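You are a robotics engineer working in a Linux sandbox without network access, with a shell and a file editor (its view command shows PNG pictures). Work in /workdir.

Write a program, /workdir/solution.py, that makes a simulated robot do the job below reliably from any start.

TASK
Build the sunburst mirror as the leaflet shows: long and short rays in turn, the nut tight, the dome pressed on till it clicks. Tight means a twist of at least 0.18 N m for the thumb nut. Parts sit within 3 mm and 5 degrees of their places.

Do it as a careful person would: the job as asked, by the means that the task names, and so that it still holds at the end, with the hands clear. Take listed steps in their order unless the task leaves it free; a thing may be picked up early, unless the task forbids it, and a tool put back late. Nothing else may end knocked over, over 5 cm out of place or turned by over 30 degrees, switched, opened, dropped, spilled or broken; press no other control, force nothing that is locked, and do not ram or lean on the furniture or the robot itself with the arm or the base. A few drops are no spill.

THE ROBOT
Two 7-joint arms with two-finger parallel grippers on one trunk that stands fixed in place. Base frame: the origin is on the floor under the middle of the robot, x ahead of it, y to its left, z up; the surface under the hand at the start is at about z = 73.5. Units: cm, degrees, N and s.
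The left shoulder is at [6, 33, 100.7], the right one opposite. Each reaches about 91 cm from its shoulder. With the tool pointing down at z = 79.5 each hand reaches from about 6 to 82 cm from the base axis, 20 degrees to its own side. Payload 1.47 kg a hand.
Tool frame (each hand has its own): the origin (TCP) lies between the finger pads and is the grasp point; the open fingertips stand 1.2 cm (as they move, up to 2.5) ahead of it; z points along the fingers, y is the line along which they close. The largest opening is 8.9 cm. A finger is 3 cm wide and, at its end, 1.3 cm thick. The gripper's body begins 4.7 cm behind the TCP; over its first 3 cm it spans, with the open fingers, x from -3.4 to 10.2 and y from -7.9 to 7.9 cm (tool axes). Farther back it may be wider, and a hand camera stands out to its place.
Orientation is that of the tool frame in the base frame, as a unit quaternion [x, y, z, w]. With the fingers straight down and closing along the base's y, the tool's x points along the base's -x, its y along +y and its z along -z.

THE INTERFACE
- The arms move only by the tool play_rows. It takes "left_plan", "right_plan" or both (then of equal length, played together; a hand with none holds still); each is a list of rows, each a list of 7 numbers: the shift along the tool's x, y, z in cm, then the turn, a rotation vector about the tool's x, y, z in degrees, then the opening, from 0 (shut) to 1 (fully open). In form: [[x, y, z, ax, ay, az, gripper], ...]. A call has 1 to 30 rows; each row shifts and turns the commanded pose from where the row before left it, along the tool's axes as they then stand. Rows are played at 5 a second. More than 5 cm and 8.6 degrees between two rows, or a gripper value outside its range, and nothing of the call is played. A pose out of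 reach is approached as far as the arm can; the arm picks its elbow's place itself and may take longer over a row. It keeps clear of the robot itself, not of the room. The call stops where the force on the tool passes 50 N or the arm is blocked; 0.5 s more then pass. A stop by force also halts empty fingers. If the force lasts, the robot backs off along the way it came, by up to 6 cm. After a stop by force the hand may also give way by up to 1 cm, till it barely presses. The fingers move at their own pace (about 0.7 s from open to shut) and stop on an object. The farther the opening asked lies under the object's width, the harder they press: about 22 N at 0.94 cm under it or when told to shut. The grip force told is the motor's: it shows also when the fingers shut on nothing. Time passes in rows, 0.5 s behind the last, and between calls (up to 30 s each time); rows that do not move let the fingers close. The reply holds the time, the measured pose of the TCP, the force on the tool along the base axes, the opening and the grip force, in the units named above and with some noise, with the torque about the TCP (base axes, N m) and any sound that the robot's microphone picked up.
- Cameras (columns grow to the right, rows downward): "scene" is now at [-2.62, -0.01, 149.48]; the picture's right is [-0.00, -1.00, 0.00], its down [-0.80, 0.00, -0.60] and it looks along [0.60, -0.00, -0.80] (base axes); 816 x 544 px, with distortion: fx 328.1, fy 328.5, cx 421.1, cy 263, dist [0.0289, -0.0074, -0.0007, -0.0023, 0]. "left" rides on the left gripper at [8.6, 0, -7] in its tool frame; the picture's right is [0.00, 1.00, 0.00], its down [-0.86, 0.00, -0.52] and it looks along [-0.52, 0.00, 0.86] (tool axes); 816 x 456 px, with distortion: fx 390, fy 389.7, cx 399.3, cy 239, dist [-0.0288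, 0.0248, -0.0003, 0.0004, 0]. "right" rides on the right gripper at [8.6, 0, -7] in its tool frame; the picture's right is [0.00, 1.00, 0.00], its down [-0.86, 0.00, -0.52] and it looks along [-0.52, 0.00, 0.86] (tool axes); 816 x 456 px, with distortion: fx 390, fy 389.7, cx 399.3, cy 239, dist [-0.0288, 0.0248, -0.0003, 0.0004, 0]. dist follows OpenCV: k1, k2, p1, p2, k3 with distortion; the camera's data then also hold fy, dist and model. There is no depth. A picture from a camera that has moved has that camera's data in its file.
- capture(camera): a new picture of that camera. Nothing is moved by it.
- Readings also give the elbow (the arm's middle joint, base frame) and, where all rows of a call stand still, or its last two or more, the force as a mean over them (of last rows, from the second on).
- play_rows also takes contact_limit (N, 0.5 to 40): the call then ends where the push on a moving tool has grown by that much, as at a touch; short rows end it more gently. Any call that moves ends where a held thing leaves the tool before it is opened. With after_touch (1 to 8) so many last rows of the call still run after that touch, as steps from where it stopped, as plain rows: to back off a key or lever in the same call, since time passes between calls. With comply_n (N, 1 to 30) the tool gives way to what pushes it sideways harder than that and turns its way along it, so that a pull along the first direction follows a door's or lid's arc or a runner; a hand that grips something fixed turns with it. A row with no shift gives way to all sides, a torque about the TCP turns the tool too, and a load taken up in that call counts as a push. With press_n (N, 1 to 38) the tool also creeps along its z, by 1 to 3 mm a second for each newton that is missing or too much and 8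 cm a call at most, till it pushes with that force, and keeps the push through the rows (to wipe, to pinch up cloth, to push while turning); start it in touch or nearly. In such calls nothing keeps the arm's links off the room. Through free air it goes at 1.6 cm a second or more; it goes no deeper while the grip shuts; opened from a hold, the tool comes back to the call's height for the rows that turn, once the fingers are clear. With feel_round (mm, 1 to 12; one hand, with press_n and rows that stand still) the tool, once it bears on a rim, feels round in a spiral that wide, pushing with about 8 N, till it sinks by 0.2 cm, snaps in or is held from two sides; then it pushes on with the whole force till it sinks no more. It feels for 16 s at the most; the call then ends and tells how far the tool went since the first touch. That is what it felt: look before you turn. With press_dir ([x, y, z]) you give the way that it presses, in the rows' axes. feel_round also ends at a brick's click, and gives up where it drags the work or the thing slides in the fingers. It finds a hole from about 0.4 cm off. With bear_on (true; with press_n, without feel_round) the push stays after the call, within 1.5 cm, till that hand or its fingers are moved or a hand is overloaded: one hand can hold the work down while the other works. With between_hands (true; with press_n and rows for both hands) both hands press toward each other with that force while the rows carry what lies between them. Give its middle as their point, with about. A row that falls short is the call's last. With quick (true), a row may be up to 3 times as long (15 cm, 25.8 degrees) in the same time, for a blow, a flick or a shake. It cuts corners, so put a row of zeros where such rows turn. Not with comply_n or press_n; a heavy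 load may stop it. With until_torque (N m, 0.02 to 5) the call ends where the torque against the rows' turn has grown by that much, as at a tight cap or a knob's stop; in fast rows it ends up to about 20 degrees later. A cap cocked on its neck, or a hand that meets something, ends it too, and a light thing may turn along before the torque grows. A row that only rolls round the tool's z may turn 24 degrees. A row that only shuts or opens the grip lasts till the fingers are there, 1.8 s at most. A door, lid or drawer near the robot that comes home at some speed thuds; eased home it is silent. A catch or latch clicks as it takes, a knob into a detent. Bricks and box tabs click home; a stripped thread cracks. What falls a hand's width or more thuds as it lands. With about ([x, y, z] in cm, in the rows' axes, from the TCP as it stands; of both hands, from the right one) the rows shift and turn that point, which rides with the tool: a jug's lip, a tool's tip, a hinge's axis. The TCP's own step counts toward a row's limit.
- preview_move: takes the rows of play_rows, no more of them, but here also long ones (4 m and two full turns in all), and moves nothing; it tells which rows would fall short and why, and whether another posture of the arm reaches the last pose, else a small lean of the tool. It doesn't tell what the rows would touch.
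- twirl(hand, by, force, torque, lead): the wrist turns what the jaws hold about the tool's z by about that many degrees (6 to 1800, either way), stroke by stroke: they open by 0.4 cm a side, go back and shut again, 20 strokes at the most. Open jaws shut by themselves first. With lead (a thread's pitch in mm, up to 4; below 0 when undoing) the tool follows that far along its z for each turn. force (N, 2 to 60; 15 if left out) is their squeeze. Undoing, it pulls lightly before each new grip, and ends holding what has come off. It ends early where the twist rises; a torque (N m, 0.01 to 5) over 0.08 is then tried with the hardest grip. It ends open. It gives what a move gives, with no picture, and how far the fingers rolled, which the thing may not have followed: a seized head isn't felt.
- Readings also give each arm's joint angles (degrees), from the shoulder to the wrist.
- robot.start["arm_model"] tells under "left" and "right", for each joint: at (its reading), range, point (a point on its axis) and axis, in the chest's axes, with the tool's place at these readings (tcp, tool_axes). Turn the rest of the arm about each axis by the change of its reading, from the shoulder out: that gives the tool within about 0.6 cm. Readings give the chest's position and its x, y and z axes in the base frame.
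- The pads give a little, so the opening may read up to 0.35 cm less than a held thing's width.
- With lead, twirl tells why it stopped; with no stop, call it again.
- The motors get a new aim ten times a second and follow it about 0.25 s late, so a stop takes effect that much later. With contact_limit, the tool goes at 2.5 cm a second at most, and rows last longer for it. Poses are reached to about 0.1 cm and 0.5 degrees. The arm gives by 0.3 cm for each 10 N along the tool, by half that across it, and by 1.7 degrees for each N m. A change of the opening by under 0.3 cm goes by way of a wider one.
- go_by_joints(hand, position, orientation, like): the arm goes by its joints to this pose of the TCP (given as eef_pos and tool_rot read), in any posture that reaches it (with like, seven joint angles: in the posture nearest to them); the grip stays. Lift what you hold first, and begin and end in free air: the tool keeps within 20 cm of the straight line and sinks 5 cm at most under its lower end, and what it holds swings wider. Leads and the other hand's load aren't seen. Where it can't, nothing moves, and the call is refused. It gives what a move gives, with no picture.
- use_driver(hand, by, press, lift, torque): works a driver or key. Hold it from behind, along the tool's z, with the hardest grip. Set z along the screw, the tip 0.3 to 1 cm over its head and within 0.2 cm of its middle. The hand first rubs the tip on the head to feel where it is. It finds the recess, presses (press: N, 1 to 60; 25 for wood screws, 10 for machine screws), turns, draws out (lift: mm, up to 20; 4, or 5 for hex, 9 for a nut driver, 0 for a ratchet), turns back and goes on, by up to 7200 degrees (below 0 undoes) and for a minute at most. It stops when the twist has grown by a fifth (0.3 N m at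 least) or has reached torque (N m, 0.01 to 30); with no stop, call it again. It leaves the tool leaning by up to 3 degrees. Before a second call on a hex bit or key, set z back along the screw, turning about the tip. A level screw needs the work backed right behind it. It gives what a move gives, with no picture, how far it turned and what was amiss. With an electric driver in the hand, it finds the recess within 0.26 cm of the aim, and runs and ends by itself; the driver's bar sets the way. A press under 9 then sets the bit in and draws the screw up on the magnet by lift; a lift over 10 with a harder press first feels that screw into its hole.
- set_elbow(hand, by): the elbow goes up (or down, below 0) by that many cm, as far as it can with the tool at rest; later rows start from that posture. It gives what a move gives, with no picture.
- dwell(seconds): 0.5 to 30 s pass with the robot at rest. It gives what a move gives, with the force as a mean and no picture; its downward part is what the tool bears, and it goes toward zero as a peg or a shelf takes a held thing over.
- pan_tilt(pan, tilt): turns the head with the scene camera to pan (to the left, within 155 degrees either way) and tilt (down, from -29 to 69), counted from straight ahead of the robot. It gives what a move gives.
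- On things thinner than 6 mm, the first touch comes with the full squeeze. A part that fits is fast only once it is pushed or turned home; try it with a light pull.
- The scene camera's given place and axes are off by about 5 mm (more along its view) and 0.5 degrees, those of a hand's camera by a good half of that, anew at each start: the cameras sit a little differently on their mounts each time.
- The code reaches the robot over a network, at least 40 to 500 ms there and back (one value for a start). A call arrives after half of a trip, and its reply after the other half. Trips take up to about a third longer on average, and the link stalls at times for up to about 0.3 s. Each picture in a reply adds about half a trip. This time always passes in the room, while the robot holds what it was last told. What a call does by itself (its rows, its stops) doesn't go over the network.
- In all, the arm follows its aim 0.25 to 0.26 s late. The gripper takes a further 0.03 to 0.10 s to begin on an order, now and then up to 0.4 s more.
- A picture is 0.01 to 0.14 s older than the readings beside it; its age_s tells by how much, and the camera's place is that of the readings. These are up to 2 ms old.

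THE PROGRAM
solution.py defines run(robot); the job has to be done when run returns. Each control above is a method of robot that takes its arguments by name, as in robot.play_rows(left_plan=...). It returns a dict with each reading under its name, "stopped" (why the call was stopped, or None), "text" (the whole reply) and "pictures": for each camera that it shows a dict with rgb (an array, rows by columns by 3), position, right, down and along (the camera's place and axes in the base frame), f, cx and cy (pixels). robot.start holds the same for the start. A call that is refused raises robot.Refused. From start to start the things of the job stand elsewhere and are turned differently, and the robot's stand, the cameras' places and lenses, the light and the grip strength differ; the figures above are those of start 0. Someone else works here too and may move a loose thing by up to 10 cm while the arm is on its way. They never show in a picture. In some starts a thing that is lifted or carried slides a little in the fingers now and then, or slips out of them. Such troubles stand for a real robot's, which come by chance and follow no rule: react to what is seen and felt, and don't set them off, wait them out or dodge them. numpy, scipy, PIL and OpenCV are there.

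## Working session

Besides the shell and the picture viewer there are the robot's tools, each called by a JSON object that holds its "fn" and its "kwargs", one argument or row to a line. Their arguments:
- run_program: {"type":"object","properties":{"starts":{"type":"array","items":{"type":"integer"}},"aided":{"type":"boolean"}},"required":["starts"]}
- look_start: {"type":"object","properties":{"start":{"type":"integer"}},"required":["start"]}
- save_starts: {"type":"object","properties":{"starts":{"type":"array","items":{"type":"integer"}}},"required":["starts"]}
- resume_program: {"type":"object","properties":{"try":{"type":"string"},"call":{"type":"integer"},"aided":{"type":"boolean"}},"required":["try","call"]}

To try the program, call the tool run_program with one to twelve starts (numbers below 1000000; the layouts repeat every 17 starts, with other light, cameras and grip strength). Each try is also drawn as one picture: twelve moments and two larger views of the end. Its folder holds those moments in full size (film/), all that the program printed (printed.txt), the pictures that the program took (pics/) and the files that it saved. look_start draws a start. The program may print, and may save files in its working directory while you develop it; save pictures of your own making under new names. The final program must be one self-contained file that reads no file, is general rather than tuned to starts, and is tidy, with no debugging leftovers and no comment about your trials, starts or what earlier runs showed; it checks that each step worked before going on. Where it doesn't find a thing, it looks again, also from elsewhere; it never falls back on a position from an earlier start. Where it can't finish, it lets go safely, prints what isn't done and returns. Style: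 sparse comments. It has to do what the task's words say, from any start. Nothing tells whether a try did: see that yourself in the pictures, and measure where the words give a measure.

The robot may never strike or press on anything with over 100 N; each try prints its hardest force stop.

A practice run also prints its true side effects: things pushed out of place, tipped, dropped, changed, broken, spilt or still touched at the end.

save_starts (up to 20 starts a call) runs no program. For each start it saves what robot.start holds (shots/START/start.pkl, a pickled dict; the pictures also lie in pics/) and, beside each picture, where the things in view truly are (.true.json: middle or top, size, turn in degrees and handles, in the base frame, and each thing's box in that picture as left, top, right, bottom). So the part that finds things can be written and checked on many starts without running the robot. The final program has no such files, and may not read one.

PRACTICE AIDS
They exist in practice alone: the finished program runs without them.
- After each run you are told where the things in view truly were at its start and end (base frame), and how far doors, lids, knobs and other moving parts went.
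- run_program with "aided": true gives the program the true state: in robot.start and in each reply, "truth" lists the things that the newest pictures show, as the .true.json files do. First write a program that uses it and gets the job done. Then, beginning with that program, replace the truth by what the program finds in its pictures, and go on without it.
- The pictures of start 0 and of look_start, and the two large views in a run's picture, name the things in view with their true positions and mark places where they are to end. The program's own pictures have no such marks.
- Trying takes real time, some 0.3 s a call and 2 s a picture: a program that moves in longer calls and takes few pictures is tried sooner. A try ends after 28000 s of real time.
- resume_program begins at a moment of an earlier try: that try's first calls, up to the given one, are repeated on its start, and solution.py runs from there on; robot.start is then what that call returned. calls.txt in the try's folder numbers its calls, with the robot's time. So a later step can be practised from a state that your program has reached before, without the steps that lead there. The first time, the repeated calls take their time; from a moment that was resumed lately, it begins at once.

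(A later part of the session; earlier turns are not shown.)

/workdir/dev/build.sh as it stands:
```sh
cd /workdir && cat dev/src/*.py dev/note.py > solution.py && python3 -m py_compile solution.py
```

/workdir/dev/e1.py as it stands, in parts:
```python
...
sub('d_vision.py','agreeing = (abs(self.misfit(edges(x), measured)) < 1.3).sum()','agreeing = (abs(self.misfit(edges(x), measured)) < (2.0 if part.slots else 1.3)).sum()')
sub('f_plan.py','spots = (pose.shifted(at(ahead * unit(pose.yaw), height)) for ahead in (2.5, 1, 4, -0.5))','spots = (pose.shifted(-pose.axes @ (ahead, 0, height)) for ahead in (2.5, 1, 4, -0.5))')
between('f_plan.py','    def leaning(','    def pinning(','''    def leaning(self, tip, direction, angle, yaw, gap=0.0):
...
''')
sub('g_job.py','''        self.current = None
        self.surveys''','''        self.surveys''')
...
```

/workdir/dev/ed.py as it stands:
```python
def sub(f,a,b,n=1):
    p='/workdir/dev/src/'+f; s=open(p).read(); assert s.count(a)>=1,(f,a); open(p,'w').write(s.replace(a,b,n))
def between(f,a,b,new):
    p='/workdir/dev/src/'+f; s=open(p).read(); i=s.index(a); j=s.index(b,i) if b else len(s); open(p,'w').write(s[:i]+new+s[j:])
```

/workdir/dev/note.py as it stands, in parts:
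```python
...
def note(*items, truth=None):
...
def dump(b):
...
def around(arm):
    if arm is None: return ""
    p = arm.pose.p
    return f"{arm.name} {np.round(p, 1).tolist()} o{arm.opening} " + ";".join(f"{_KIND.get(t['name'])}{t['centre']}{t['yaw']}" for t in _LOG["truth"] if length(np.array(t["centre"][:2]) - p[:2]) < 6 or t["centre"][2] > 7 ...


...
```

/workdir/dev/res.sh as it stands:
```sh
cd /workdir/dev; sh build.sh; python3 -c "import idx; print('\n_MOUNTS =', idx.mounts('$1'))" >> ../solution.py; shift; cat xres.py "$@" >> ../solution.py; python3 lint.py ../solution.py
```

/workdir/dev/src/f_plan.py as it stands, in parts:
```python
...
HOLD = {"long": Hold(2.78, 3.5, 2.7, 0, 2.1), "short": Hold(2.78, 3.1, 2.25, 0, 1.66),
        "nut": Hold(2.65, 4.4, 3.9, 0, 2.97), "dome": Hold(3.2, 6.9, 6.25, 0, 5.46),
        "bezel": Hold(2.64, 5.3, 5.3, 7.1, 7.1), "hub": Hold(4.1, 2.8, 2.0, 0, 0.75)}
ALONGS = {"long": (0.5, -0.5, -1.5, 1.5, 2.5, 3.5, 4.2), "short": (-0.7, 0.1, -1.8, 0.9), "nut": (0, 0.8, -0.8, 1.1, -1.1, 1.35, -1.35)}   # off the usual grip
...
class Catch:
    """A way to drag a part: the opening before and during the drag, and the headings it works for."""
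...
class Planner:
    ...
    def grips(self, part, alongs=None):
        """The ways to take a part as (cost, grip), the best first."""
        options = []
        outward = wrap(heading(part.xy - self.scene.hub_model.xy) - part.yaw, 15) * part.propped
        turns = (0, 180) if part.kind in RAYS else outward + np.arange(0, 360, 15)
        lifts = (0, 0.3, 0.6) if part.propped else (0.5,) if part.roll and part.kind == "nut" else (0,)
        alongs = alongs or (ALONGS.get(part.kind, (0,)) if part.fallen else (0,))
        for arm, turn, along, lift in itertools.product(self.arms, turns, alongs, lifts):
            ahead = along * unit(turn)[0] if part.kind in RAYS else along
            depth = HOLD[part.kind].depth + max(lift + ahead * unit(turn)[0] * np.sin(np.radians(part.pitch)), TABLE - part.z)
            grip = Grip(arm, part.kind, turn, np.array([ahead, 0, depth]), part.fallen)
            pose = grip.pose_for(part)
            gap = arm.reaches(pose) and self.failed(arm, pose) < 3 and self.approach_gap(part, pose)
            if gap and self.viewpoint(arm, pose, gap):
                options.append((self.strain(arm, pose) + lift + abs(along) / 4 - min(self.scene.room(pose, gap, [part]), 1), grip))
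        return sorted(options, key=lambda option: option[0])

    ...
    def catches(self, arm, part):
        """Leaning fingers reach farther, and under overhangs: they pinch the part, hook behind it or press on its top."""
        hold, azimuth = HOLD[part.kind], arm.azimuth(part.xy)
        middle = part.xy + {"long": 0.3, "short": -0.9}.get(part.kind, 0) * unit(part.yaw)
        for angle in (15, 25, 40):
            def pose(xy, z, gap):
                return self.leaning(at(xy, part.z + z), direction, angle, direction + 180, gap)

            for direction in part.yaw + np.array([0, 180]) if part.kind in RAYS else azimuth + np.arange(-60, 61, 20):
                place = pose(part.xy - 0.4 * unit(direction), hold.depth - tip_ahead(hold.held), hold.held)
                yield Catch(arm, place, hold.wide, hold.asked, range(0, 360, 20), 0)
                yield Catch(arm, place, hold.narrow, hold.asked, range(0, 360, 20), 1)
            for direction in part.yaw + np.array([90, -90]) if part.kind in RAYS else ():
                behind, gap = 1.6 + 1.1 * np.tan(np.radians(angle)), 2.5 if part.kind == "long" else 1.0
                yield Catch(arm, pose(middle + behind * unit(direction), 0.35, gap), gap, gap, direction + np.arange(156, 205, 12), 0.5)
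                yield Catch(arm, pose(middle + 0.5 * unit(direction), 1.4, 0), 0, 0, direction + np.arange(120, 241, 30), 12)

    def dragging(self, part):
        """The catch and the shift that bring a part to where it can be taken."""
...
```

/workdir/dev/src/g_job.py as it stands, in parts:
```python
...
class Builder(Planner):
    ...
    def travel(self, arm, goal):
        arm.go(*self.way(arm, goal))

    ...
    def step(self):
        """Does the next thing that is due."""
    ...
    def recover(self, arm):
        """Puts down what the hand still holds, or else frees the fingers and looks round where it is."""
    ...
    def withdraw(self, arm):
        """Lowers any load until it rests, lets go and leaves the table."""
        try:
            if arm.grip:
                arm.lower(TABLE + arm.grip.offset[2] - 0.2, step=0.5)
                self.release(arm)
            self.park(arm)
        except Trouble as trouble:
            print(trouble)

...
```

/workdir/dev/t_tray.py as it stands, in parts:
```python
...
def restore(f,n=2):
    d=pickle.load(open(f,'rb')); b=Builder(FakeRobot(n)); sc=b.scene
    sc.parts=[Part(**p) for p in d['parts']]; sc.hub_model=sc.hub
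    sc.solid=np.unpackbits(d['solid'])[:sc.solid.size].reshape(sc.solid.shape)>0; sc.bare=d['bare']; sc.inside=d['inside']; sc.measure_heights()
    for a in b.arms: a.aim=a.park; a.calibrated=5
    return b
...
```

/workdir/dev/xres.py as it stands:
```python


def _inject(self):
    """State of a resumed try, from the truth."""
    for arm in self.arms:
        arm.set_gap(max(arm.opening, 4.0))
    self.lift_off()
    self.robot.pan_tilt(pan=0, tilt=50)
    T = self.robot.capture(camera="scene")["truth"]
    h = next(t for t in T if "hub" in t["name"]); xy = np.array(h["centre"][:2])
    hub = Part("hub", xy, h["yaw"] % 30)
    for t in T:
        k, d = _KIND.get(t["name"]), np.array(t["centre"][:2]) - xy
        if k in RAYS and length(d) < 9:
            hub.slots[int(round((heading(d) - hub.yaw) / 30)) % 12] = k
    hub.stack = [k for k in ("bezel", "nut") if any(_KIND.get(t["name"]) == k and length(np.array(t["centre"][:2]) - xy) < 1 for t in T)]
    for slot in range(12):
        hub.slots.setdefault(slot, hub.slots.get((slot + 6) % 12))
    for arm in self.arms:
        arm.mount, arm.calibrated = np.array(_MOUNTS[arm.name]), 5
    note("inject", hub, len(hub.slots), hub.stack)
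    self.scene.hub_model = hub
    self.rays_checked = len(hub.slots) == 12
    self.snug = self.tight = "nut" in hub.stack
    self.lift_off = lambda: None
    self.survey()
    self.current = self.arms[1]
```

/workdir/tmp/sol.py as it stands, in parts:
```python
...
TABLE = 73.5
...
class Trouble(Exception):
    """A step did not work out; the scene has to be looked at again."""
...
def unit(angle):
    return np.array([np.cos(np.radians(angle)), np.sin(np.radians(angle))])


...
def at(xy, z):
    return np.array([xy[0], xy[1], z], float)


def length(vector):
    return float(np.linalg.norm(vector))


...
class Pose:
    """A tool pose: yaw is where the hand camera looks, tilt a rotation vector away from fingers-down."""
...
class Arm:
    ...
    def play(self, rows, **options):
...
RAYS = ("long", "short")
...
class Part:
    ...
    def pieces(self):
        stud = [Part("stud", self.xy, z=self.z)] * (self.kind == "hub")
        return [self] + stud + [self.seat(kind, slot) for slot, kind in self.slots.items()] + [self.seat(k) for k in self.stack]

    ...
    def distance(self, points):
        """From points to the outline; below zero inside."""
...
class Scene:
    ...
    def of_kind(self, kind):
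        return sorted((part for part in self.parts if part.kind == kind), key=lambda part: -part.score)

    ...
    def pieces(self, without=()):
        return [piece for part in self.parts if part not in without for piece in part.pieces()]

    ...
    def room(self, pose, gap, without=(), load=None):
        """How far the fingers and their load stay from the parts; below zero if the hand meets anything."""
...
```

```bash
cd /workdir; for d in runs/02[6-9]_*; do [ -f $d/log.txt ] && { echo -n "$d: "; awk '/ pin /{p=1} p&&/ stroke /{print}' $d/log.txt | sed -E 's/.*stroke (None|[a-z ]+[0-9]*)[^[]*\[[^]]*\] ([-0-9.]+) \[[^,]*,[^,]*, ([-0-9.]+)\].*/\2(\3)/' | tr '\n' ' '; echo; }; done | cut -c1-250; grep -h " stroke \| pin " runs/029_start29/log.txt | tail -8 | cut -c1-260
```

```text
runs/026_start17: -27.95(-0.12) -2.40(-0.15) 
runs/026_start19: -75.06(0.02) -74.92(-0.04) -75.45(0.03) -74.96(0.0) -74.98(0.01) -74.87(0.04) -0.12(-0.02) 176.77(-0.03) -39.92(-0.12) -12.06(-0.16) 
runs/026_start24: 
runs/026_start25: 
runs/026_start28: -22.49(-0.07) -24.25(-0.12) -25.17(-0.17) -2.36(-0.09) 
runs/026_start29: 
runs/026_start31: 
runs/026_start32: -33.60(-0.13) -4.61(-0.19) 
runs/027_start24: -52.79(-0.12) -1.79(-0.05) 
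runs/027_start35: -39.98(-0.13) -10.10(-0.18) 
runs/027_start36: 
runs/027_start37: -38.19(-0.1) -9.29(-0.15) 
runs/027_start38: 
runs/027_start39: 
runs/027_start40: 
runs/027_start43: -26.58(-0.08) -2.06(-0.09) 
runs/027_start45: 
runs/027_start47: 
runs/027_start48: 
runs/027_start50: 
runs/028_start36: -33.68(-0.06) -4.36(-0.19) 
runs/028_start38: -24.16(-0.04) -1.92(-0.07) 
runs/028_start39: -75.11(0.0) -74.72(-0.01) -75.20(0.08) -59.56(-0.14) -2.20(-0.19) 
runs/028_start40: -75.03(0.0) -75.10(0.01) -75.13(0.0) -74.98(0.0) -74.99(0.0) -75.15(-0.02) -74.87(0.01) 0.85(0.03) -0.28(-0.03) -142.01(-0.07) -35.97(0.0) -5.39(-0.07) 
runs/028_start42: -28.85(-0.12) -1.46(-0.25) 
runs/028_start44: -53.28(-0.14) -1.67(-0.06) 
runs/028_start45: -29.60(-0.17) -2.27(-0.2) 
runs/028_start46: -71.46(-0.08) -12.05(-0.12) 
runs/028_start47: -46.86(-0.18) -18.32(-0.21) -19.71(-0.17) -1.75(-0.07) 
runs/028_start48: -51.46(-0.11) -1.49(-0.11) 
runs/028_start49: -41.56(-0.1) -12.62(-0.11) 
runs/028_start50: -9.89(-0.06) -4.91(-0.2) 
runs/029_start25: 67.43(-0.04) 8.11(-0.17) 
runs/029_start29: 74.49(0.01) 75.38(0.01) 75.13(0.01) 74.81(0.0) 75.13(0.02) 74.90(0.04) 74.97(-0.02) 200.51(0.03) 183.00(-0.07) 75.13(0.02) 74.81(-0.03) 75.13(0.01) 75.29(0.01) 75.13(-0.01) 75.29(-0.04) 74.88(0.03) 200.61(0.02) 200.45(0.02) 113.85(-
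runs/029_start31: 34.91(-0.09) 2.20(-0.05) 
runs/029_start52: 43.42(-0.08) 7.39(-0.2) 
runs/029_start55: 37.33(-0.13) 8.04(-0.17) 
runs/029_start57: 58.48(-0.18) 1.83(-0.17) 
1651 pin [0.11, -0.02, -0.01] [-2.6, 1.1, 9.3] [-15.7, 27.3, 12.3, 125.0, 60.8, 53.3, 36.8] | true [-0.05, 0.08] z 74.9 yaw -90.0 t0
1652 stroke None [51.35, 8.83, 78.1] 74.96 [0.03, -0.04, 0.02] 2.89 | true [-0.05, -0.02] z 75.9 yaw 144.0 t180
1659 pin [0.11, -0.02, -0.01] [-3.0, 1.8, 12.0] [-15.7, 27.3, 12.3, 124.9, 60.9, 53.4, 36.8] | true [-0.05, -0.02] z 74.9 yaw -90.0 t0
1660 stroke None [51.34, 8.83, 78.03] 74.56 [0.07, -0.02, 0.01] 2.98 | true [-0.05, -0.02] z 75.9 yaw 68.0 t180
1664 pin [0.11, -0.03, -0.01] [-1.8, 1.1, 9.7] [-15.7, 27.3, 12.3, 125.0, 60.9, 53.3, 36.8] | true [-0.05, -0.02] z 74.9 yaw -90.0 t0
1665 stroke None [51.32, 8.84, 78.17] 75.21 [0.01, -0.03, 0.0] 2.94 | true [-0.15, -0.02] z 76.0 yaw -7.0 t179
1669 pin [0.12, -0.02, -0.01] [-1.8, -0.3, 12.0] [-15.7, 27.3, 12.2, 124.9, 60.9, 53.4, 36.8] | true [-0.05, -0.02] z 74.9 yaw -90.0 t0
1670 stroke None [51.3, 8.8, 78.14] 75.21 [0.04, 0.0, 0.01] 2.99 | true [-0.15, -0.02] z 75.9 yaw -82.0 t180
```

```bash
cd /workdir; python3 - <<'EOF'
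import re
for s in range(102,114):
    L=[l.split() for l in open(f'runs/030_start{s}/calls.txt') if l[0].isdigit()]
    t=[float(l[1]) for l in L]
    d=[(int(L[i][0]),round(t[i]-t[i-1],1),L[i][3][:4]) for i in range(1,len(L))]
    print(s,len(L),t[-1])
EOF
ls runs/030_start102/pics | tail -12; ls runs/030_start102/film
```

```text
102 670 1497.3
103 602 1361.8
104 663 1509.7
105 721 1568.2
106 816 1866.9
107 602 1214.2
108 578 1210.2
109 765 1518.2
110 612 1316.6
111 753 1568.5
112 839 1727.1
113 654 1465.5
670_right.json
670_right.png
672_right.json
672_right.png
675_right.json
675_right.png
709_right.json
709_right.png
718_right.json
718_right.png
726_right.json
726_right.png
00_0s.png
01_32s.png
02_111s.png
03_173s.png
04_248s.png
05_348s.png
06_546s.png
07_748s.png
08_923s.png
09_1083s.png
10_1333s.png
11_1498s.png
```

```bash
cd /workdir; python3 - <<'EOF'
for s,a in ((102,540),(112,690)):
    L=[l.split() for l in open(f'runs/030_start{s}/calls.txt') if l[0].isdigit()]
    t=[float(l[1]) for l in L]
    print(s,' '.join(f"{L[i][0]}:{t[i]-t[i-1]:.1f}{'' if L[i][3]=='play_rows' else L[i][3][:3].upper()}" for i in range(a,len(L))))
EOF
```

```text
102 541:0.3CAP 542:6.5 543:1.0 544:1.6 545:4.8 546:2.2 547:3.2 548:2.9 549:1.2 550:4.8 551:1.4 552:1.5 553:1.0 554:1.0 555:1.2 556:3.2 557:1.5 558:1.2 559:1.0 560:1.0 561:1.0 562:1.0 563:1.2 564:3.5 565:1.4 566:1.3 567:1.0 568:1.0 569:1.0 570:1.0 571:1.3 572:3.3 573:1.4 574:1.3 575:1.0 576:1.0 577:1.0 578:1.1 579:1.2 580:3.5 581:1.4 582:1.4 583:1.0 584:1.1 585:1.0 586:1.0 587:1.2 588:3.6 589:1.5 590:1.4 591:1.0 592:1.2 593:1.0 594:1.0 595:1.2 596:3.9 597:1.4 598:1.4 599:1.0 600:1.2 601:1.7 602:2.0 603:5.0 604:1.2GO_ 605:1.0 606:1.6 607:5.2 608:0.3CAP 609:4.1 610:0.3CAP 611:4.0 612:0.3CAP 613:4.0 614:0.3CAP 615:4.0 616:0.3CAP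 617:6.8 618:3.4 619:0.3CAP 620:6.6 621:1.0 622:1.0 623:1.1 624:1.0 625:1.2 626:6.8 627:1.0 628:2.3 629:2.7 630:3.0 631:1.3 632:1.8 633:1.4 634:1.2 635:1.0 636:1.1 637:1.0 638:1.0 639:1.2 640:1.8 641:1.4 642:1.3 643:1.0 644:1.2 645:1.6 646:2.1 647:6.8 648:1.2 649:1.1GO_ 650:1.6 651:5.4 652:0.3CAP 653:2.5 654:1.0 655:1.2 656:1.1 657:2.6 658:1.4 659:1.8 660:4.3 661:0.3CAP 662:2.8 663:2.0 664:2.7 665:1.4 666:1.8 667:3.1 668:0.3CAP 669:6.7 670:1.5GO_
112 691:0.7 692:3.8 693:1.6 694:2.7 695:0.8 696:0.8 697:0.7 698:0.8 699:3.9 700:1.1 701:2.8 702:0.7 703:0.8 704:0.8 705:0.7 706:1.6 707:0.9 708:2.8 709:0.1CAP 710:4.5 711:0.7 712:0.8 713:0.7 714:0.8 715:1.4 716:7.0 717:1.9 718:0.8 719:0.7 720:0.8 721:2.7 722:2.6 723:0.9 724:6.6 725:1.1 726:1.4 727:0.8 728:0.7 729:0.8 730:0.7 731:1.0 732:3.0 733:1.1 734:1.0 735:0.8 736:0.9 737:3.1 738:1.1 739:1.0 740:0.7 741:0.8 742:0.7 743:0.8 744:1.0 745:3.4 746:1.1 747:1.1 748:0.7 749:1.0 750:3.2 751:1.2 752:1.1 753:0.8 754:0.8 755:0.9 756:3.9 757:1.2 758:1.1 759:0.8 760:0.9 761:3.4 762:1.1 763:1.2 764:0.8 765:0.9 766:1.4 767:1.7 768:6.4 769:1.6GO_ 770:0.8 771:1.3 772:5.6 773:0.1CAP 774:3.6 775:0.1CAP 776:3.8 777:0.0CAP 778:3.6 779:0.1CAP 780:3.6 781:0.1CAP 782:3.9 783:6.8 784:2.5 785:0.1CAP 786:6.1 787:0.8 788:0.7 789:0.8 790:0.8 791:0.9 792:6.2 793:2.0 794:0.7 795:0.8 796:0.7 797:2.5 798:2.6 799:0.9 800:1.6 801:1.2 802:0.9 803:0.9 804:0.8 805:0.8 806:0.7 807:1.0 808:1.7 809:1.1 810:1.0 811:0.8 812:0.9 813:1.4 814:1.7 815:6.4 816:0.8GO_ 817:1.3 818:4.5 819:0.1CAP 820:2.6 821:0.7 822:0.8 823:0.7 824:2.4 825:1.7 826:1.6 827:4.4 828:0.0CAP 829:2.4 830:0.8 831:0.7 832:3.0 833:1.1 834:1.6 835:1.7 836:2.8 837:0.0CAP 838:6.8 839:1.2GO_
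```

View /workdir/runs/030_start102/film/10_1333s.png

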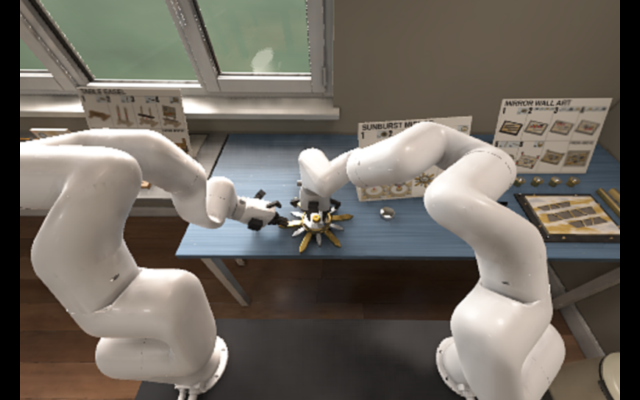

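```bash
cd /workdir/dev; python3 - <<'EOF'
from ed import *
sub('g_job.py','''            except Trouble as trouble:
                note("TROUBLE", trouble, self.readings["clock"], around(self.current))''','''            except Exception as trouble:
                note("TROUBLE", repr(trouble), self.readings["clock"], around(self.current))''')
sub('f_plan.py',"lift + abs(along) / 4 -","lift + abs(along) / (4 if part.kind in RAYS else 1.5) -")
EOF
cat > x7.py <<'EOF'


import time as _time
_X = {"rng": np.random.default_rng(7)}


def _dropping(self, arm, yaw, height):
    rng, kind, hub = _X["rng"], arm.grip.kind, self.scene.hub
    goal = Pose(at(hub.xy + rng.uniform(1.6, 3.6) * unit(rng.uniform(0, 360)), TABLE + arm.grip.offset[2] + rng.uniform(3.6, 6)), yaw)
    self.travel(arm, goal)
    wide = HOLD[kind].wide + 1
    arm.play([[0] * 6 + [wide]] * 4); arm.aim = arm.pose; arm.gap = wide
    raise Trouble("TESTDROP " + kind)


def _until(self, word):
    for _ in range(7):
        try:
            if _X.get("troubled") or self.current.grip:
                _X["troubled"] = False
                self.recover(self.current)
            self.step()
        except Trouble as e:
            note("TROUBLE", e, self.readings["clock"], around(self.current), int(_time.time() - _X["t0"]))
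            note(dump(self) or "")
            _X["troubled"] = True
            if word in str(e):
                return True
        if _time.time() - _X["t0"] > 2100:
            break
    return False


def _test(self):
    _X["t0"] = _time.time()
    _inject(self)
    for kind in ["nut"] * 12:
        if _time.time() - _X["t0"] > 2100 or not _until(self, "TESTDROP"): return


Builder.bring = _dropping
Builder.build = _test
EOF
sh res.sh 028_start36 x7.py
```

```text
undefined set()
unknown attrs {'copy'}
unused ['__getattr__', '__post_init__']
```

{"fn": "resume_program", "kwargs": {
  "try": "034_start36",
  "call": 574,
  "aided": true
}}

```text
start 36: the program ran to its end; ended at 1567 s after 144 calls; force stops 0; side effects: none; picture: runs/035_start36/film.png
truly, at the start (base frame, cm): slotted mirror hub middle [50.1, 0.9, 74.9], turned 168.0 degrees; long gold ray middle [34.4, -3.4, 74.2], turned -134.0 degrees; short silver ray middle [66.3, -3.2, 74.2], turned -14.0 degrees; long gold ray middle [37.5, 39.7, 74.2], turned 75.0 degrees; short silver ray middle [62.1, -14.4, 74.2], turned -86.0 degrees; long gold ray middle [41.6, 23.1, 74.2], turned -91.0 degrees; short silver ray middle [32.5, -40.6, 74.2], turned -152.0 degrees; long gold ray middle [70.3, 4.9, 74.2], turned -22.0 degrees; short silver ray middle [54.3, -17.1, 74.2], turned 106.0 degrees; long gold ray middle [66.3, 15.4, 74.2], turned -32.0 degrees; short silver ray middle [46.2, -27.5, 74.2], turned -162.0 degrees; long gold ray middle [37.1, 8.2, 74.2], turned 52.0 degrees; short silver ray middle [61.8, -28.5, 74.2], turned -63.0 degrees; round mirror bezel middle [53.0, 34.2, 74.2], turned -12.0 degrees; thumb nut middle [46.3, -44.5, 74.1], turned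 -173.0 degrees; mirror dome middle [42.7, -18.5, 74.6], turned 147.0 degrees
truly, at the end (base frame, cm): slotted mirror hub middle [49.4, 1.5, 74.9], turned 163.0 degrees; long gold ray middle [41.1, -0.6, 74.2], turned -165.0 degrees; short silver ray middle [66.2, -3.3, 74.2], turned -13.0 degrees; long gold ray middle [55.4, -4.6, 74.2], turned -45.0 degrees; short silver ray middle [51.1, -5.2, 74.2], turned -75.0 degrees; long gold ray middle [46.9, -6.7, 74.2], turned -108.0 degrees; short silver ray middle [47.7, 8.2, 74.2], turned 105.0 degrees; long gold ray middle [57.7, 3.7, 74.2], turned 15.0 degrees; short silver ray middle [42.8, 3.4, 74.2], turned 165.0 degrees; long gold ray middle [51.7, 9.7, 74.2], turned 75.0 degrees; short silver ray middle [44.4, -3.3, 74.2], turned -135.0 degrees; long gold ray middle [43.5, 7.6, 74.2], turned 135.0 degrees; short silver ray middle [54.4, 6.4, 74.2], turned 45.0 degrees; round mirror bezel middle [49.4, 1.5, 75.6], turned -54.0 degrees; thumb nut middle [49.2, -7.6, 74.1], turned -30.0 degrees; mirror dome middle [44.2, -17.9, 74.6], turned -146.0 degrees
```

```bash
cd /workdir; cut -c1-330 runs/035_start36/log.txt; cat runs/035_start36/printed.txt | head
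```

```text
   8 inject <hub 49.70 1.40 16.0 z0.00 s0.00> 12 ['bezel']
  36 survey [('dome', 1.35)] 2
  64 survey [('dome', 1.44)] 2
  75 search <nut 50.08 -7.39 20.9 z0.81 s0.76> roll 0 pitch 31.49 | true [0.02, -0.01] z 74.8 yaw -21.0 t30
  83 grasp right <nut 50.08 -7.39 20.9 z0.81 s1.76> 237.20 4.40 0.00 [-0.02, -0.04, 0.02]
  84 TROUBLE the fingers missed the nut 1436.00 right [50.1, -7.4, 77.6] o4.41 short[51.1,-5.2,74.2]-75.0;long[46.9,-6.7,74.2]-108.0;nut[49.2,-7.6,74.1]-30.0 261
  84 
  96 search <nut 49.23 -7.56 167.4 z0.00 s0.73> roll 0 pitch 0.00 | true [-0.03, -0.04] z 74.1 yaw -30.0 t0
  96 TROUBLE the parts in question can't be moved 1459.90 right [49.9, -6.0, 90.5] o1.05 long[55.4,-4.6,74.2]-45.0;short[51.1,-5.2,74.2]-75.0;long[46.9,-6.7,74.2]-108.0;nut[49.2,-7.6,74.1]-30.0 300
  96 
 108 TROUBLE the parts in question can't be moved 1487.50 right [51.2, -6.7, 90.5] o1.05 long[55.4,-4.6,74.2]-45.0;short[51.1,-5.2,74.2]-75.0;long[46.9,-6.7,74.2]-108.0;nut[49.2,-7.6,74.1]-30.0 341
 108 
 120 TROUBLE the parts in question can't be moved 1513.20 right [51.2, -5.2, 90.4] o1.05 long[55.4,-4.6,74.2]-45.0;short[51.1,-5.2,74.2]-75.0;long[46.9,-6.7,74.2]-108.0;nut[49.2,-7.6,74.1]-30.0 379
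 120 
 132 TROUBLE the parts in question can't be moved 1539.60 right [52.4, -6.0, 90.5] o1.05 long[55.4,-4.6,74.2]-45.0;short[51.1,-5.2,74.2]-75.0;long[46.9,-6.7,74.2]-108.0;nut[49.2,-7.6,74.1]-30.0 420
 132 
 144 TROUBLE the parts in question can't be moved 1567.00 right [52.4, -4.6, 90.5] o1.05 long[55.4,-4.6,74.2]-45.0;short[51.1,-5.2,74.2]-75.0;long[46.9,-6.7,74.2]-108.0;nut[49.2,-7.6,74.1]-30.0 458
 144 
```

View /workdir/runs/035_start36/film.png

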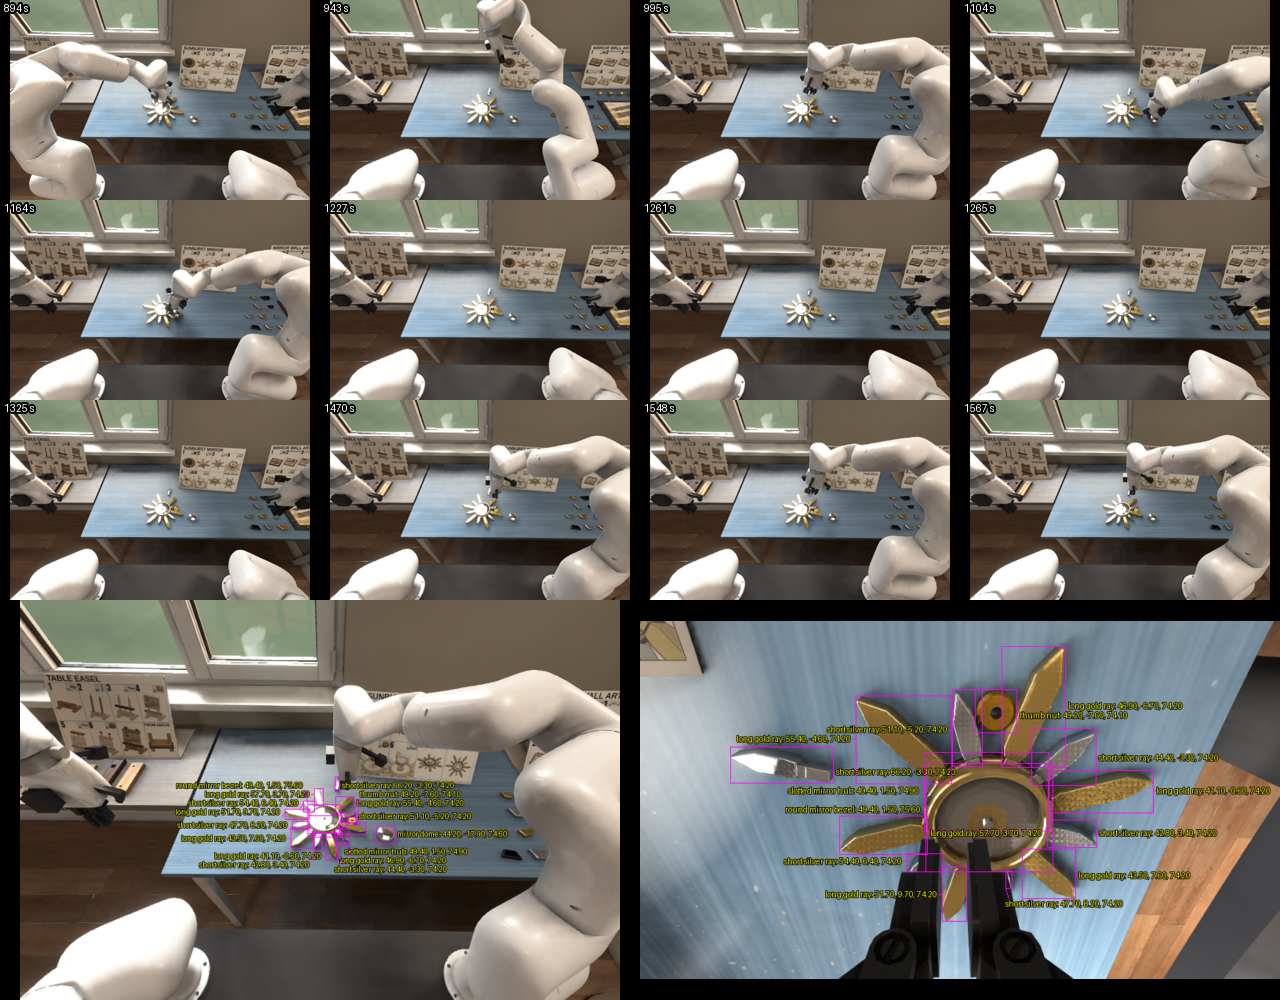

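```bash
cd /workdir/dev; python3 - <<'EOF'
from ed import *
sub('f_plan.py','''                yield Catch(arm, place, hold.narrow, hold.asked, range(0, 360, 20), 1)
''','''                yield Catch(arm, place, hold.narrow, hold.asked, range(0, 360, 20), 1)
                if part.kind == "nut" and not part.propped:
                    yield Catch(arm, pose(part.xy, part.height, 0), 0, 0, range(0, 360, 10), 12)
''')
EOF
cat > t_wedge.py <<'EOF'
from t_tray import *
b=restore('../runs/035_start36/scene_96.pkl'); nut=b.scene.of_kind('nut')[0]; print(nut.xy-b.hub.xy,nut.z,b.hub.yaw)
def show():
    t=time.time(); g=b.grips(nut) or b.grips(nut,ALONGS['nut']); p=None if g else b.dragging(nut)
    print(np.round(nut.xy-b.hub.xy,1), 'grips',len(g), p and (p[0].arm.name,round(length(p[0].pose.tilt)),round(p[0].pose.yaw),p[0].gap,p[0].asked,np.round(p[1],1),round(b.scene.room(p[0].pose,p[0].gap,[nut]),2)), round(time.time()-t,1))
show()
for k in (0,3,5,8):
  for r in (9.3,10.5,12,13.5):
    pts=[b.hub.xy+r*unit(b.hub.yaw+30*k+a) for a in np.arange(8,23,.5)]
    d=[min(p.distance(xy) for p in b.hub.pieces()) for xy in pts]
    nut.xy=pts[int(np.argmax(d))]; print(k,r,round(max(d),2),end=' '); show()
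EOF
python3 t_wedge.py
```

```text
[-0.1  -9.17] 73.5 14.646479318974444
[-0.1 -9.2] grips 0 ('left', 15, 117, 0, 0, array([ 1. , -5.9]), 0.24) 3.4
0 9.3 1.48 [8.  4.7] grips 0 ('left', 15, 193, 0, 0, array([4.6, 3.9]), 0.15) 4.0
0 10.5 2.02 [8.9 5.5] grips 0 ('left', 15, 94, 0, 0, array([4.3, 2.5]), 0.15) 7.7
0 12 2.58 [10.1  6.5] grips 6 None 1.2
0 13.5 3.55 [11.4  7.3] grips 21 None 0.2
3 9.3 1.48 [-4.5  8.2] grips 0 ('right', 15, 268, 0, 0, array([-1. ,  5.9]), 0.12) 4.5
3 10.5 2.02 [-4.9  9.3] grips 0 ('left', 15, 170, 0, 0, array([-1.4,  3.8]), 0.2) 6.2
3 12 2.58 [-5.4 10.7] grips 4 None 1.5
3 13.5 3.55 [-6.1 12.1] grips 19 None 0.3
5 9.3 1.48 [-9.3  0.2] grips 0 ('left', 25, 77, 0, 0, array([-4.9,  0.9]), 0.23) 3.3
5 10.5 2.02 [-10.5   0.4] grips 0 ('left', 15, 97, 0, 0, array([-3. ,  0.5]), 0.2) 3.0
5 12 2.58 [-12.    0.7] grips 3 None 1.1
5 13.5 3.55 [-13.5   0.8] grips 19 None 0.2
8 9.3 1.48 [ 0.1 -9.3] grips 0 ('left', 15, 77, 0, 0, array([ 1. , -5.9]), 0.21) 4.5
8 10.5 2.02 [  0.3 -10.5] grips 0 ('left', 15, 76, 0, 0, array([ 0.7, -3.9]), 0.72) 5.8
8 12 2.58 [  0.6 -12. ] grips 6 None 1.7
8 13.5 3.55 [  0.6 -13.5] grips 18 None 0.2
```

```bash
cd /workdir/dev; sh res.sh 028_start36 x7.py
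```

```text
undefined set()
unknown attrs {'copy'}
unused ['__getattr__', '__post_init__']
```

{"fn": "resume_program", "kwargs": {
  "try": "034_start36",
  "call": 574,
  "aided": true
}}

```text
start 36: the program ran to its end; ended at 2708 s after 604 calls; force stops 0; side effects: none; picture: runs/036_start36/film.png
truly, at the start (base frame, cm): slotted mirror hub middle [50.1, 0.9, 74.9], turned 168.0 degrees; long gold ray middle [34.4, -3.4, 74.2], turned -134.0 degrees; short silver ray middle [66.3, -3.2, 74.2], turned -14.0 degrees; long gold ray middle [37.5, 39.7, 74.2], turned 75.0 degrees; short silver ray middle [62.1, -14.4, 74.2], turned -86.0 degrees; long gold ray middle [41.6, 23.1, 74.2], turned -91.0 degrees; short silver ray middle [32.5, -40.6, 74.2], turned -152.0 degrees; long gold ray middle [70.3, 4.9, 74.2], turned -22.0 degrees; short silver ray middle [54.3, -17.1, 74.2], turned 106.0 degrees; long gold ray middle [66.3, 15.4, 74.2], turned -32.0 degrees; short silver ray middle [46.2, -27.5, 74.2], turned -162.0 degrees; long gold ray middle [37.1, 8.2, 74.2], turned 52.0 degrees; short silver ray middle [61.8, -28.5, 74.2], turned -63.0 degrees; round mirror bezel middle [53.0, 34.2, 74.2], turned -12.0 degrees; thumb nut middle [46.3, -44.5, 74.1], turned -173.0 degrees; mirror dome middle [42.7, -18.5, 74.6], turned 147.0 degrees
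truly, at the end (base frame, cm): slotted mirror hub middle [49.5, 1.5, 74.9], turned 164.0 degrees; long gold ray middle [41.2, -0.8, 74.2], turned -164.0 degrees; short silver ray middle [66.2, -3.3, 74.2], turned -13.0 degrees; long gold ray middle [55.6, -4.6, 74.2], turned -44.0 degrees; short silver ray middle [51.4, -5.3, 74.2], turned -74.0 degrees; long gold ray middle [47.1, -6.7, 74.2], turned -107.0 degrees; short silver ray middle [47.7, 8.2, 74.2], turned 106.0 degrees; long gold ray middle [57.8, 3.7, 74.2], turned 16.0 degrees; short silver ray middle [42.8, 3.3, 74.2], turned 166.0 degrees; long gold ray middle [51.7, 9.7, 74.2], turned 76.0 degrees; short silver ray middle [44.6, -3.4, 74.2], turned -134.0 degrees; long gold ray middle [43.5, 7.5, 74.2], turned 136.0 degrees; short silver ray middle [54.5, 6.4, 74.2], turned 46.0 degrees; round mirror bezel middle [49.5, 1.5, 75.6], turned -54.0 degrees; thumb nut middle [37.0, -13.0, 74.1], turned -93.0 degrees; mirror dome middle [44.2, -17.9, 74.6], turned -146.0 degrees
```

```bash
cd /workdir; grep -v "^ *[0-9]* $" runs/036_start36/log.txt | sed -E 's/(long|short|bezel|hub)\[[^]]*\][-0-9.]*;?//g' | cut -c1-230
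```

```text
   8 inject <hub 49.70 1.40 16.0 z0.00 s0.00> 12 ['bezel']
  36 survey [('dome', 1.29)] 2
  64 survey [('dome', 1.44)] 2
  75 search <nut 50.09 -7.41 21.0 z0.78 s0.75> roll 0 pitch 31.44 | true [0.01, 0.01] z 74.8 yaw -21.0 t30
  85 grasp right <nut 50.09 -7.41 21.0 z0.78 s1.75> 252.33 4.40 0.01 [0.07, -0.09, -0.02]
  86 TROUBLE the fingers missed the nut 1449.20 right [50.1, -6.7, 77.6] o4.4 nut[49.7,-7.8,74.1]-13.0 276
  98 search <nut 49.67 -7.77 -133.2 z0.00 s0.75> roll 0 pitch 0.00 | true [0.03, -0.03] z 74.1 yaw -13.0 t0
 101 sight <nut 49.65 -7.74 -133.2 z0.00 s1.65> | true [0.05, -0.06] z 74.1 yaw -13.0 t0
 101 drag <nut 49.65 -7.74 -133.2 z0.00 s1.65> 25.00 0 0 [1.04, -5.91]
 106 dragged [1.06, -5.93, 0.05] 0.03 None | true [0.01, 0.65] z 74.1 yaw -12.0 t0
 119 search <nut 50.72 -13.00 166.6 z0.00 s0.79> roll 0 pitch 0.00 | true [-0.02, -0.0] z 74.1 yaw -12.0 t0
 122 sight <nut 50.65 -13.03 166.6 z0.00 s1.65> | true [0.05, 0.03] z 74.1 yaw -12.0 t0
 128 grasp right <nut 50.65 -13.03 166.6 z0.00 s1.65> 30.00 4.40 3.00 [-0.03, 0.1, -0.01]
 131 TROUBLE TESTDROP nut 1571.00 right [51.6, -0.2, 81.3] o5.41 nut[51.6,-0.2,75.9]110.0 455
 143 search <nut 51.59 -0.20 -25.4 z1.95 s0.77> roll 0 pitch 2.16 | true [0.01, 0.0] z 75.9 yaw 110.0 t0
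 153 grasp left <nut 51.59 -0.20 -25.4 z1.95 s1.77> 166.32 3.50 3.00 [-0.03, -0.06, -0.05]
 174 search <nut 37.97 -13.93 -58.3 z0.00 s0.73> roll 0 pitch 0.00 | true [0.03, -0.07] z 74.1 yaw 46.0 t0
 179 sight <nut 37.96 -13.99 -58.3 z0.00 s1.80> | true [0.04, -0.01] z 74.1 yaw 46.0 t0
 185 grasp right <nut 37.96 -13.99 -58.3 z0.00 s1.80> 255.00 4.40 2.99 [-0.06, -0.04, 0.16]
 188 TROUBLE TESTDROP nut 1707.20 right [48.8, 3.4, 81.8] o5.38 nut[48.7,3.5,75.9]168.0 642
 200 search <nut 48.74 3.46 99.4 z2.02 s0.69> roll 0 pitch 1.25 | true [-0.04, 0.04] z 75.9 yaw 168.0 t0
 208 grasp left <nut 48.74 3.46 99.4 z2.02 s1.69> 11.83 3.95 2.99 [0.05, -0.01, 0.01]
 230 search <nut 38.98 16.94 -34.6 z0.00 s0.76> roll 0 pitch 0.00 | true [0.02, -0.04] z 74.1 yaw -18.0 t0
 233 sight <nut 38.94 16.96 -34.6 z0.00 s1.81> | true [0.06, -0.06] z 74.1 yaw -18.0 t0
 236 grasp left <nut 38.94 16.96 -34.6 z0.00 s1.81> 195.00 4.40 2.99 [-0.16, 0.04, 0.04]
 239 TROUBLE TESTDROP nut 1836.20 left [50.2, 0.1, 81.6] o5.36 nut[50.6,-0.3,75.9]65.0 832
 251 search <nut 50.63 -0.31 0.8 z1.93 s0.72> roll 0 pitch 0.85 | true [-0.03, 0.01] z 75.9 yaw 65.0 t0
 259 grasp left <nut 50.63 -0.31 0.8 z1.93 s1.72> 122.42 3.95 3.02 [0.04, 0.08, -0.07]
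 280 search <nut 37.04 -12.97 13.4 z0.00 s0.73> roll 0 pitch 0.00 | true [-0.04, -0.03] z 74.1 yaw -160.0 t0
 286 sight <nut 37.00 -13.03 13.4 z0.00 s1.65> | true [-0.0, 0.03] z 74.1 yaw -160.0 t0
 292 grasp right <nut 37.00 -13.03 13.4 z0.00 s1.65> 195.00 4.40 2.95 [-0.02, 0.13, 0.09]
 295 TROUBLE TESTDROP nut 1971.20 right [48.5, 4.0, 80.5] o5.37 nut[48.5,4.0,75.9]-56.0 1027
 307 search <nut 48.47 4.04 54.1 z2.02 s0.68> roll 0 pitch 1.38 | true [0.03, -0.04] z 75.9 yaw -56.0 t0
 317 grasp left <nut 48.47 4.04 54.1 z2.02 s1.68> 57.61 3.50 2.92 [-0.07, 0.05, -0.09]
 338 search <nut 42.13 18.98 -114.0 z0.00 s0.75> roll 0 pitch 0.00 | true [-0.03, 0.02] z 74.1 yaw 120.0 t0
 341 sight <nut 42.09 18.99 -114.0 z0.00 s1.76> | true [0.01, 0.01] z 74.1 yaw 120.0 t0
 347 grasp left <nut 42.09 18.99 -114.0 z0.00 s1.76> 270.00 4.40 2.96 [0.06, -0.0, -0.1]
 350 TROUBLE TESTDROP nut 2102.80 left [47.4, 2.3, 80.8] o5.4 nut[47.4,2.3,75.9]-155.0 1219
 362 search <nut 47.43 2.31 -81.5 z1.97 s0.74> roll 0 pitch 0.31 | true [-0.03, -0.01] z 75.9 yaw -155.0 t0
 370 grasp left <nut 47.43 2.31 -81.5 z1.97 s1.74> 240.03 3.95 2.91 [-0.07, -0.02, -0.03]
 391 search <nut 39.89 17.99 41.1 z0.00 s0.76> roll 0 pitch 0.00 | true [0.01, 0.01] z 74.1 yaw -28.0 t0
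 396 sight <nut 39.85 17.99 41.1 z0.00 s1.82> | true [0.05, 0.01] z 74.1 yaw -28.0 t0
 402 grasp left <nut 39.85 17.99 41.1 z0.00 s1.82> 120.00 4.40 2.96 [0.0, -0.05, -0.02]
 405 TROUBLE TESTDROP nut 2234.40 left [52.1, 1.4, 81.6] o5.36 nut[52.1,1.5,75.9]48.0 1424
 417 search <nut 52.09 1.49 -32.1 z1.95 s0.72> roll 0 pitch 1.03 | true [0.01, 0.01] z 75.9 yaw 48.0 t0
 426 grasp left <nut 52.09 1.49 -32.1 z1.95 s1.72> 210.11 3.50 2.95 [-0.01, 0.03, 0.09]
 447 search <nut 45.08 20.01 -101.3 z0.00 s0.73> roll 0 pitch 0.00 | true [0.02, -0.01] z 74.1 yaw 157.0 t0
 450 sight <nut 45.05 20.02 -101.3 z0.00 s1.71> | true [0.05, -0.02] z 74.1 yaw 157.0 t0
 456 grasp left <nut 45.05 20.02 -101.3 z0.00 s1.71> 270.00 4.40 2.93 [0.05, 0.06, 0.01]
 459 TROUBLE TESTDROP nut 2365.70 left [52.2, 1.4, 80.1] o5.44 nut[52.2,1.5,75.9]-135.0 1632
 471 search <nut 52.22 1.51 -49.8 z2.02 s0.75> roll 0 pitch 0.58 | true [-0.02, -0.01] z 75.9 yaw -135.0 t0
 478 grasp left <nut 52.22 1.51 -49.8 z2.02 s1.75> 228.38 3.50 2.89 [-0.11, -0.04, 0.03]
 499 search <nut 45.06 20.07 -148.6 z0.00 s0.71> roll 0 pitch 0.00 | true [0.04, -0.07] z 74.1 yaw -27.0 t0
 502 sight <nut 45.03 20.08 -148.6 z0.00 s1.71> | true [0.07, -0.08] z 74.1 yaw -27.0 t0
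 506 grasp left <nut 45.03 20.08 -148.6 z0.00 s1.71> 315.00 4.40 2.93 [-0.03, 0.13, 0.12]
 509 TROUBLE TESTDROP nut 2485.70 left [48.0, 0.2, 80.0] o5.4 nut[48.0,0.3,75.9]47.0 1827
 521 search <nut 47.97 0.29 -127.0 z1.95 s0.74> roll 0 pitch 1.58 | true [0.03, 0.01] z 75.9 yaw 47.0 t0
 532 grasp right <nut 47.97 0.29 -127.0 z1.95 s1.74> 346.44 3.95 2.96 [-0.03, -0.03, -0.03]
 551 search <nut 37.14 -12.95 15.9 z0.00 s0.72> roll 0 pitch 0.00 | true [-0.04, 0.05] z 74.1 yaw 86.0 t0
 556 sight <nut 37.09 -12.98 15.9 z0.00 s1.66> | true [0.01, 0.08] z 74.1 yaw 86.0 t0
 561 grasp right <nut 37.09 -12.98 15.9 z0.00 s1.66> 195.00 4.40 2.96 [0.03, -0.08, -0.02]
 564 TROUBLE TESTDROP nut 2622.00 right [47.8, 1.4, 80.8] o5.4 nut[47.5,1.4,75.9]-170.0 2026
 576 search <nut 47.53 1.42 126.8 z1.97 s0.70> roll 0 pitch 0.26 | true [-0.03, -0.02] z 75.9 yaw -170.0 t0
 584 grasp right <nut 47.53 1.42 126.8 z1.97 s1.70> 55.38 3.95 2.99 [0.03, -0.03, 0.06]
 604 search <nut 37.02 -13.05 -23.5 z0.00 s0.73> roll 0 pitch 0.00 | true [-0.02, 0.05] z 74.1 yaw -93.0 t0
```

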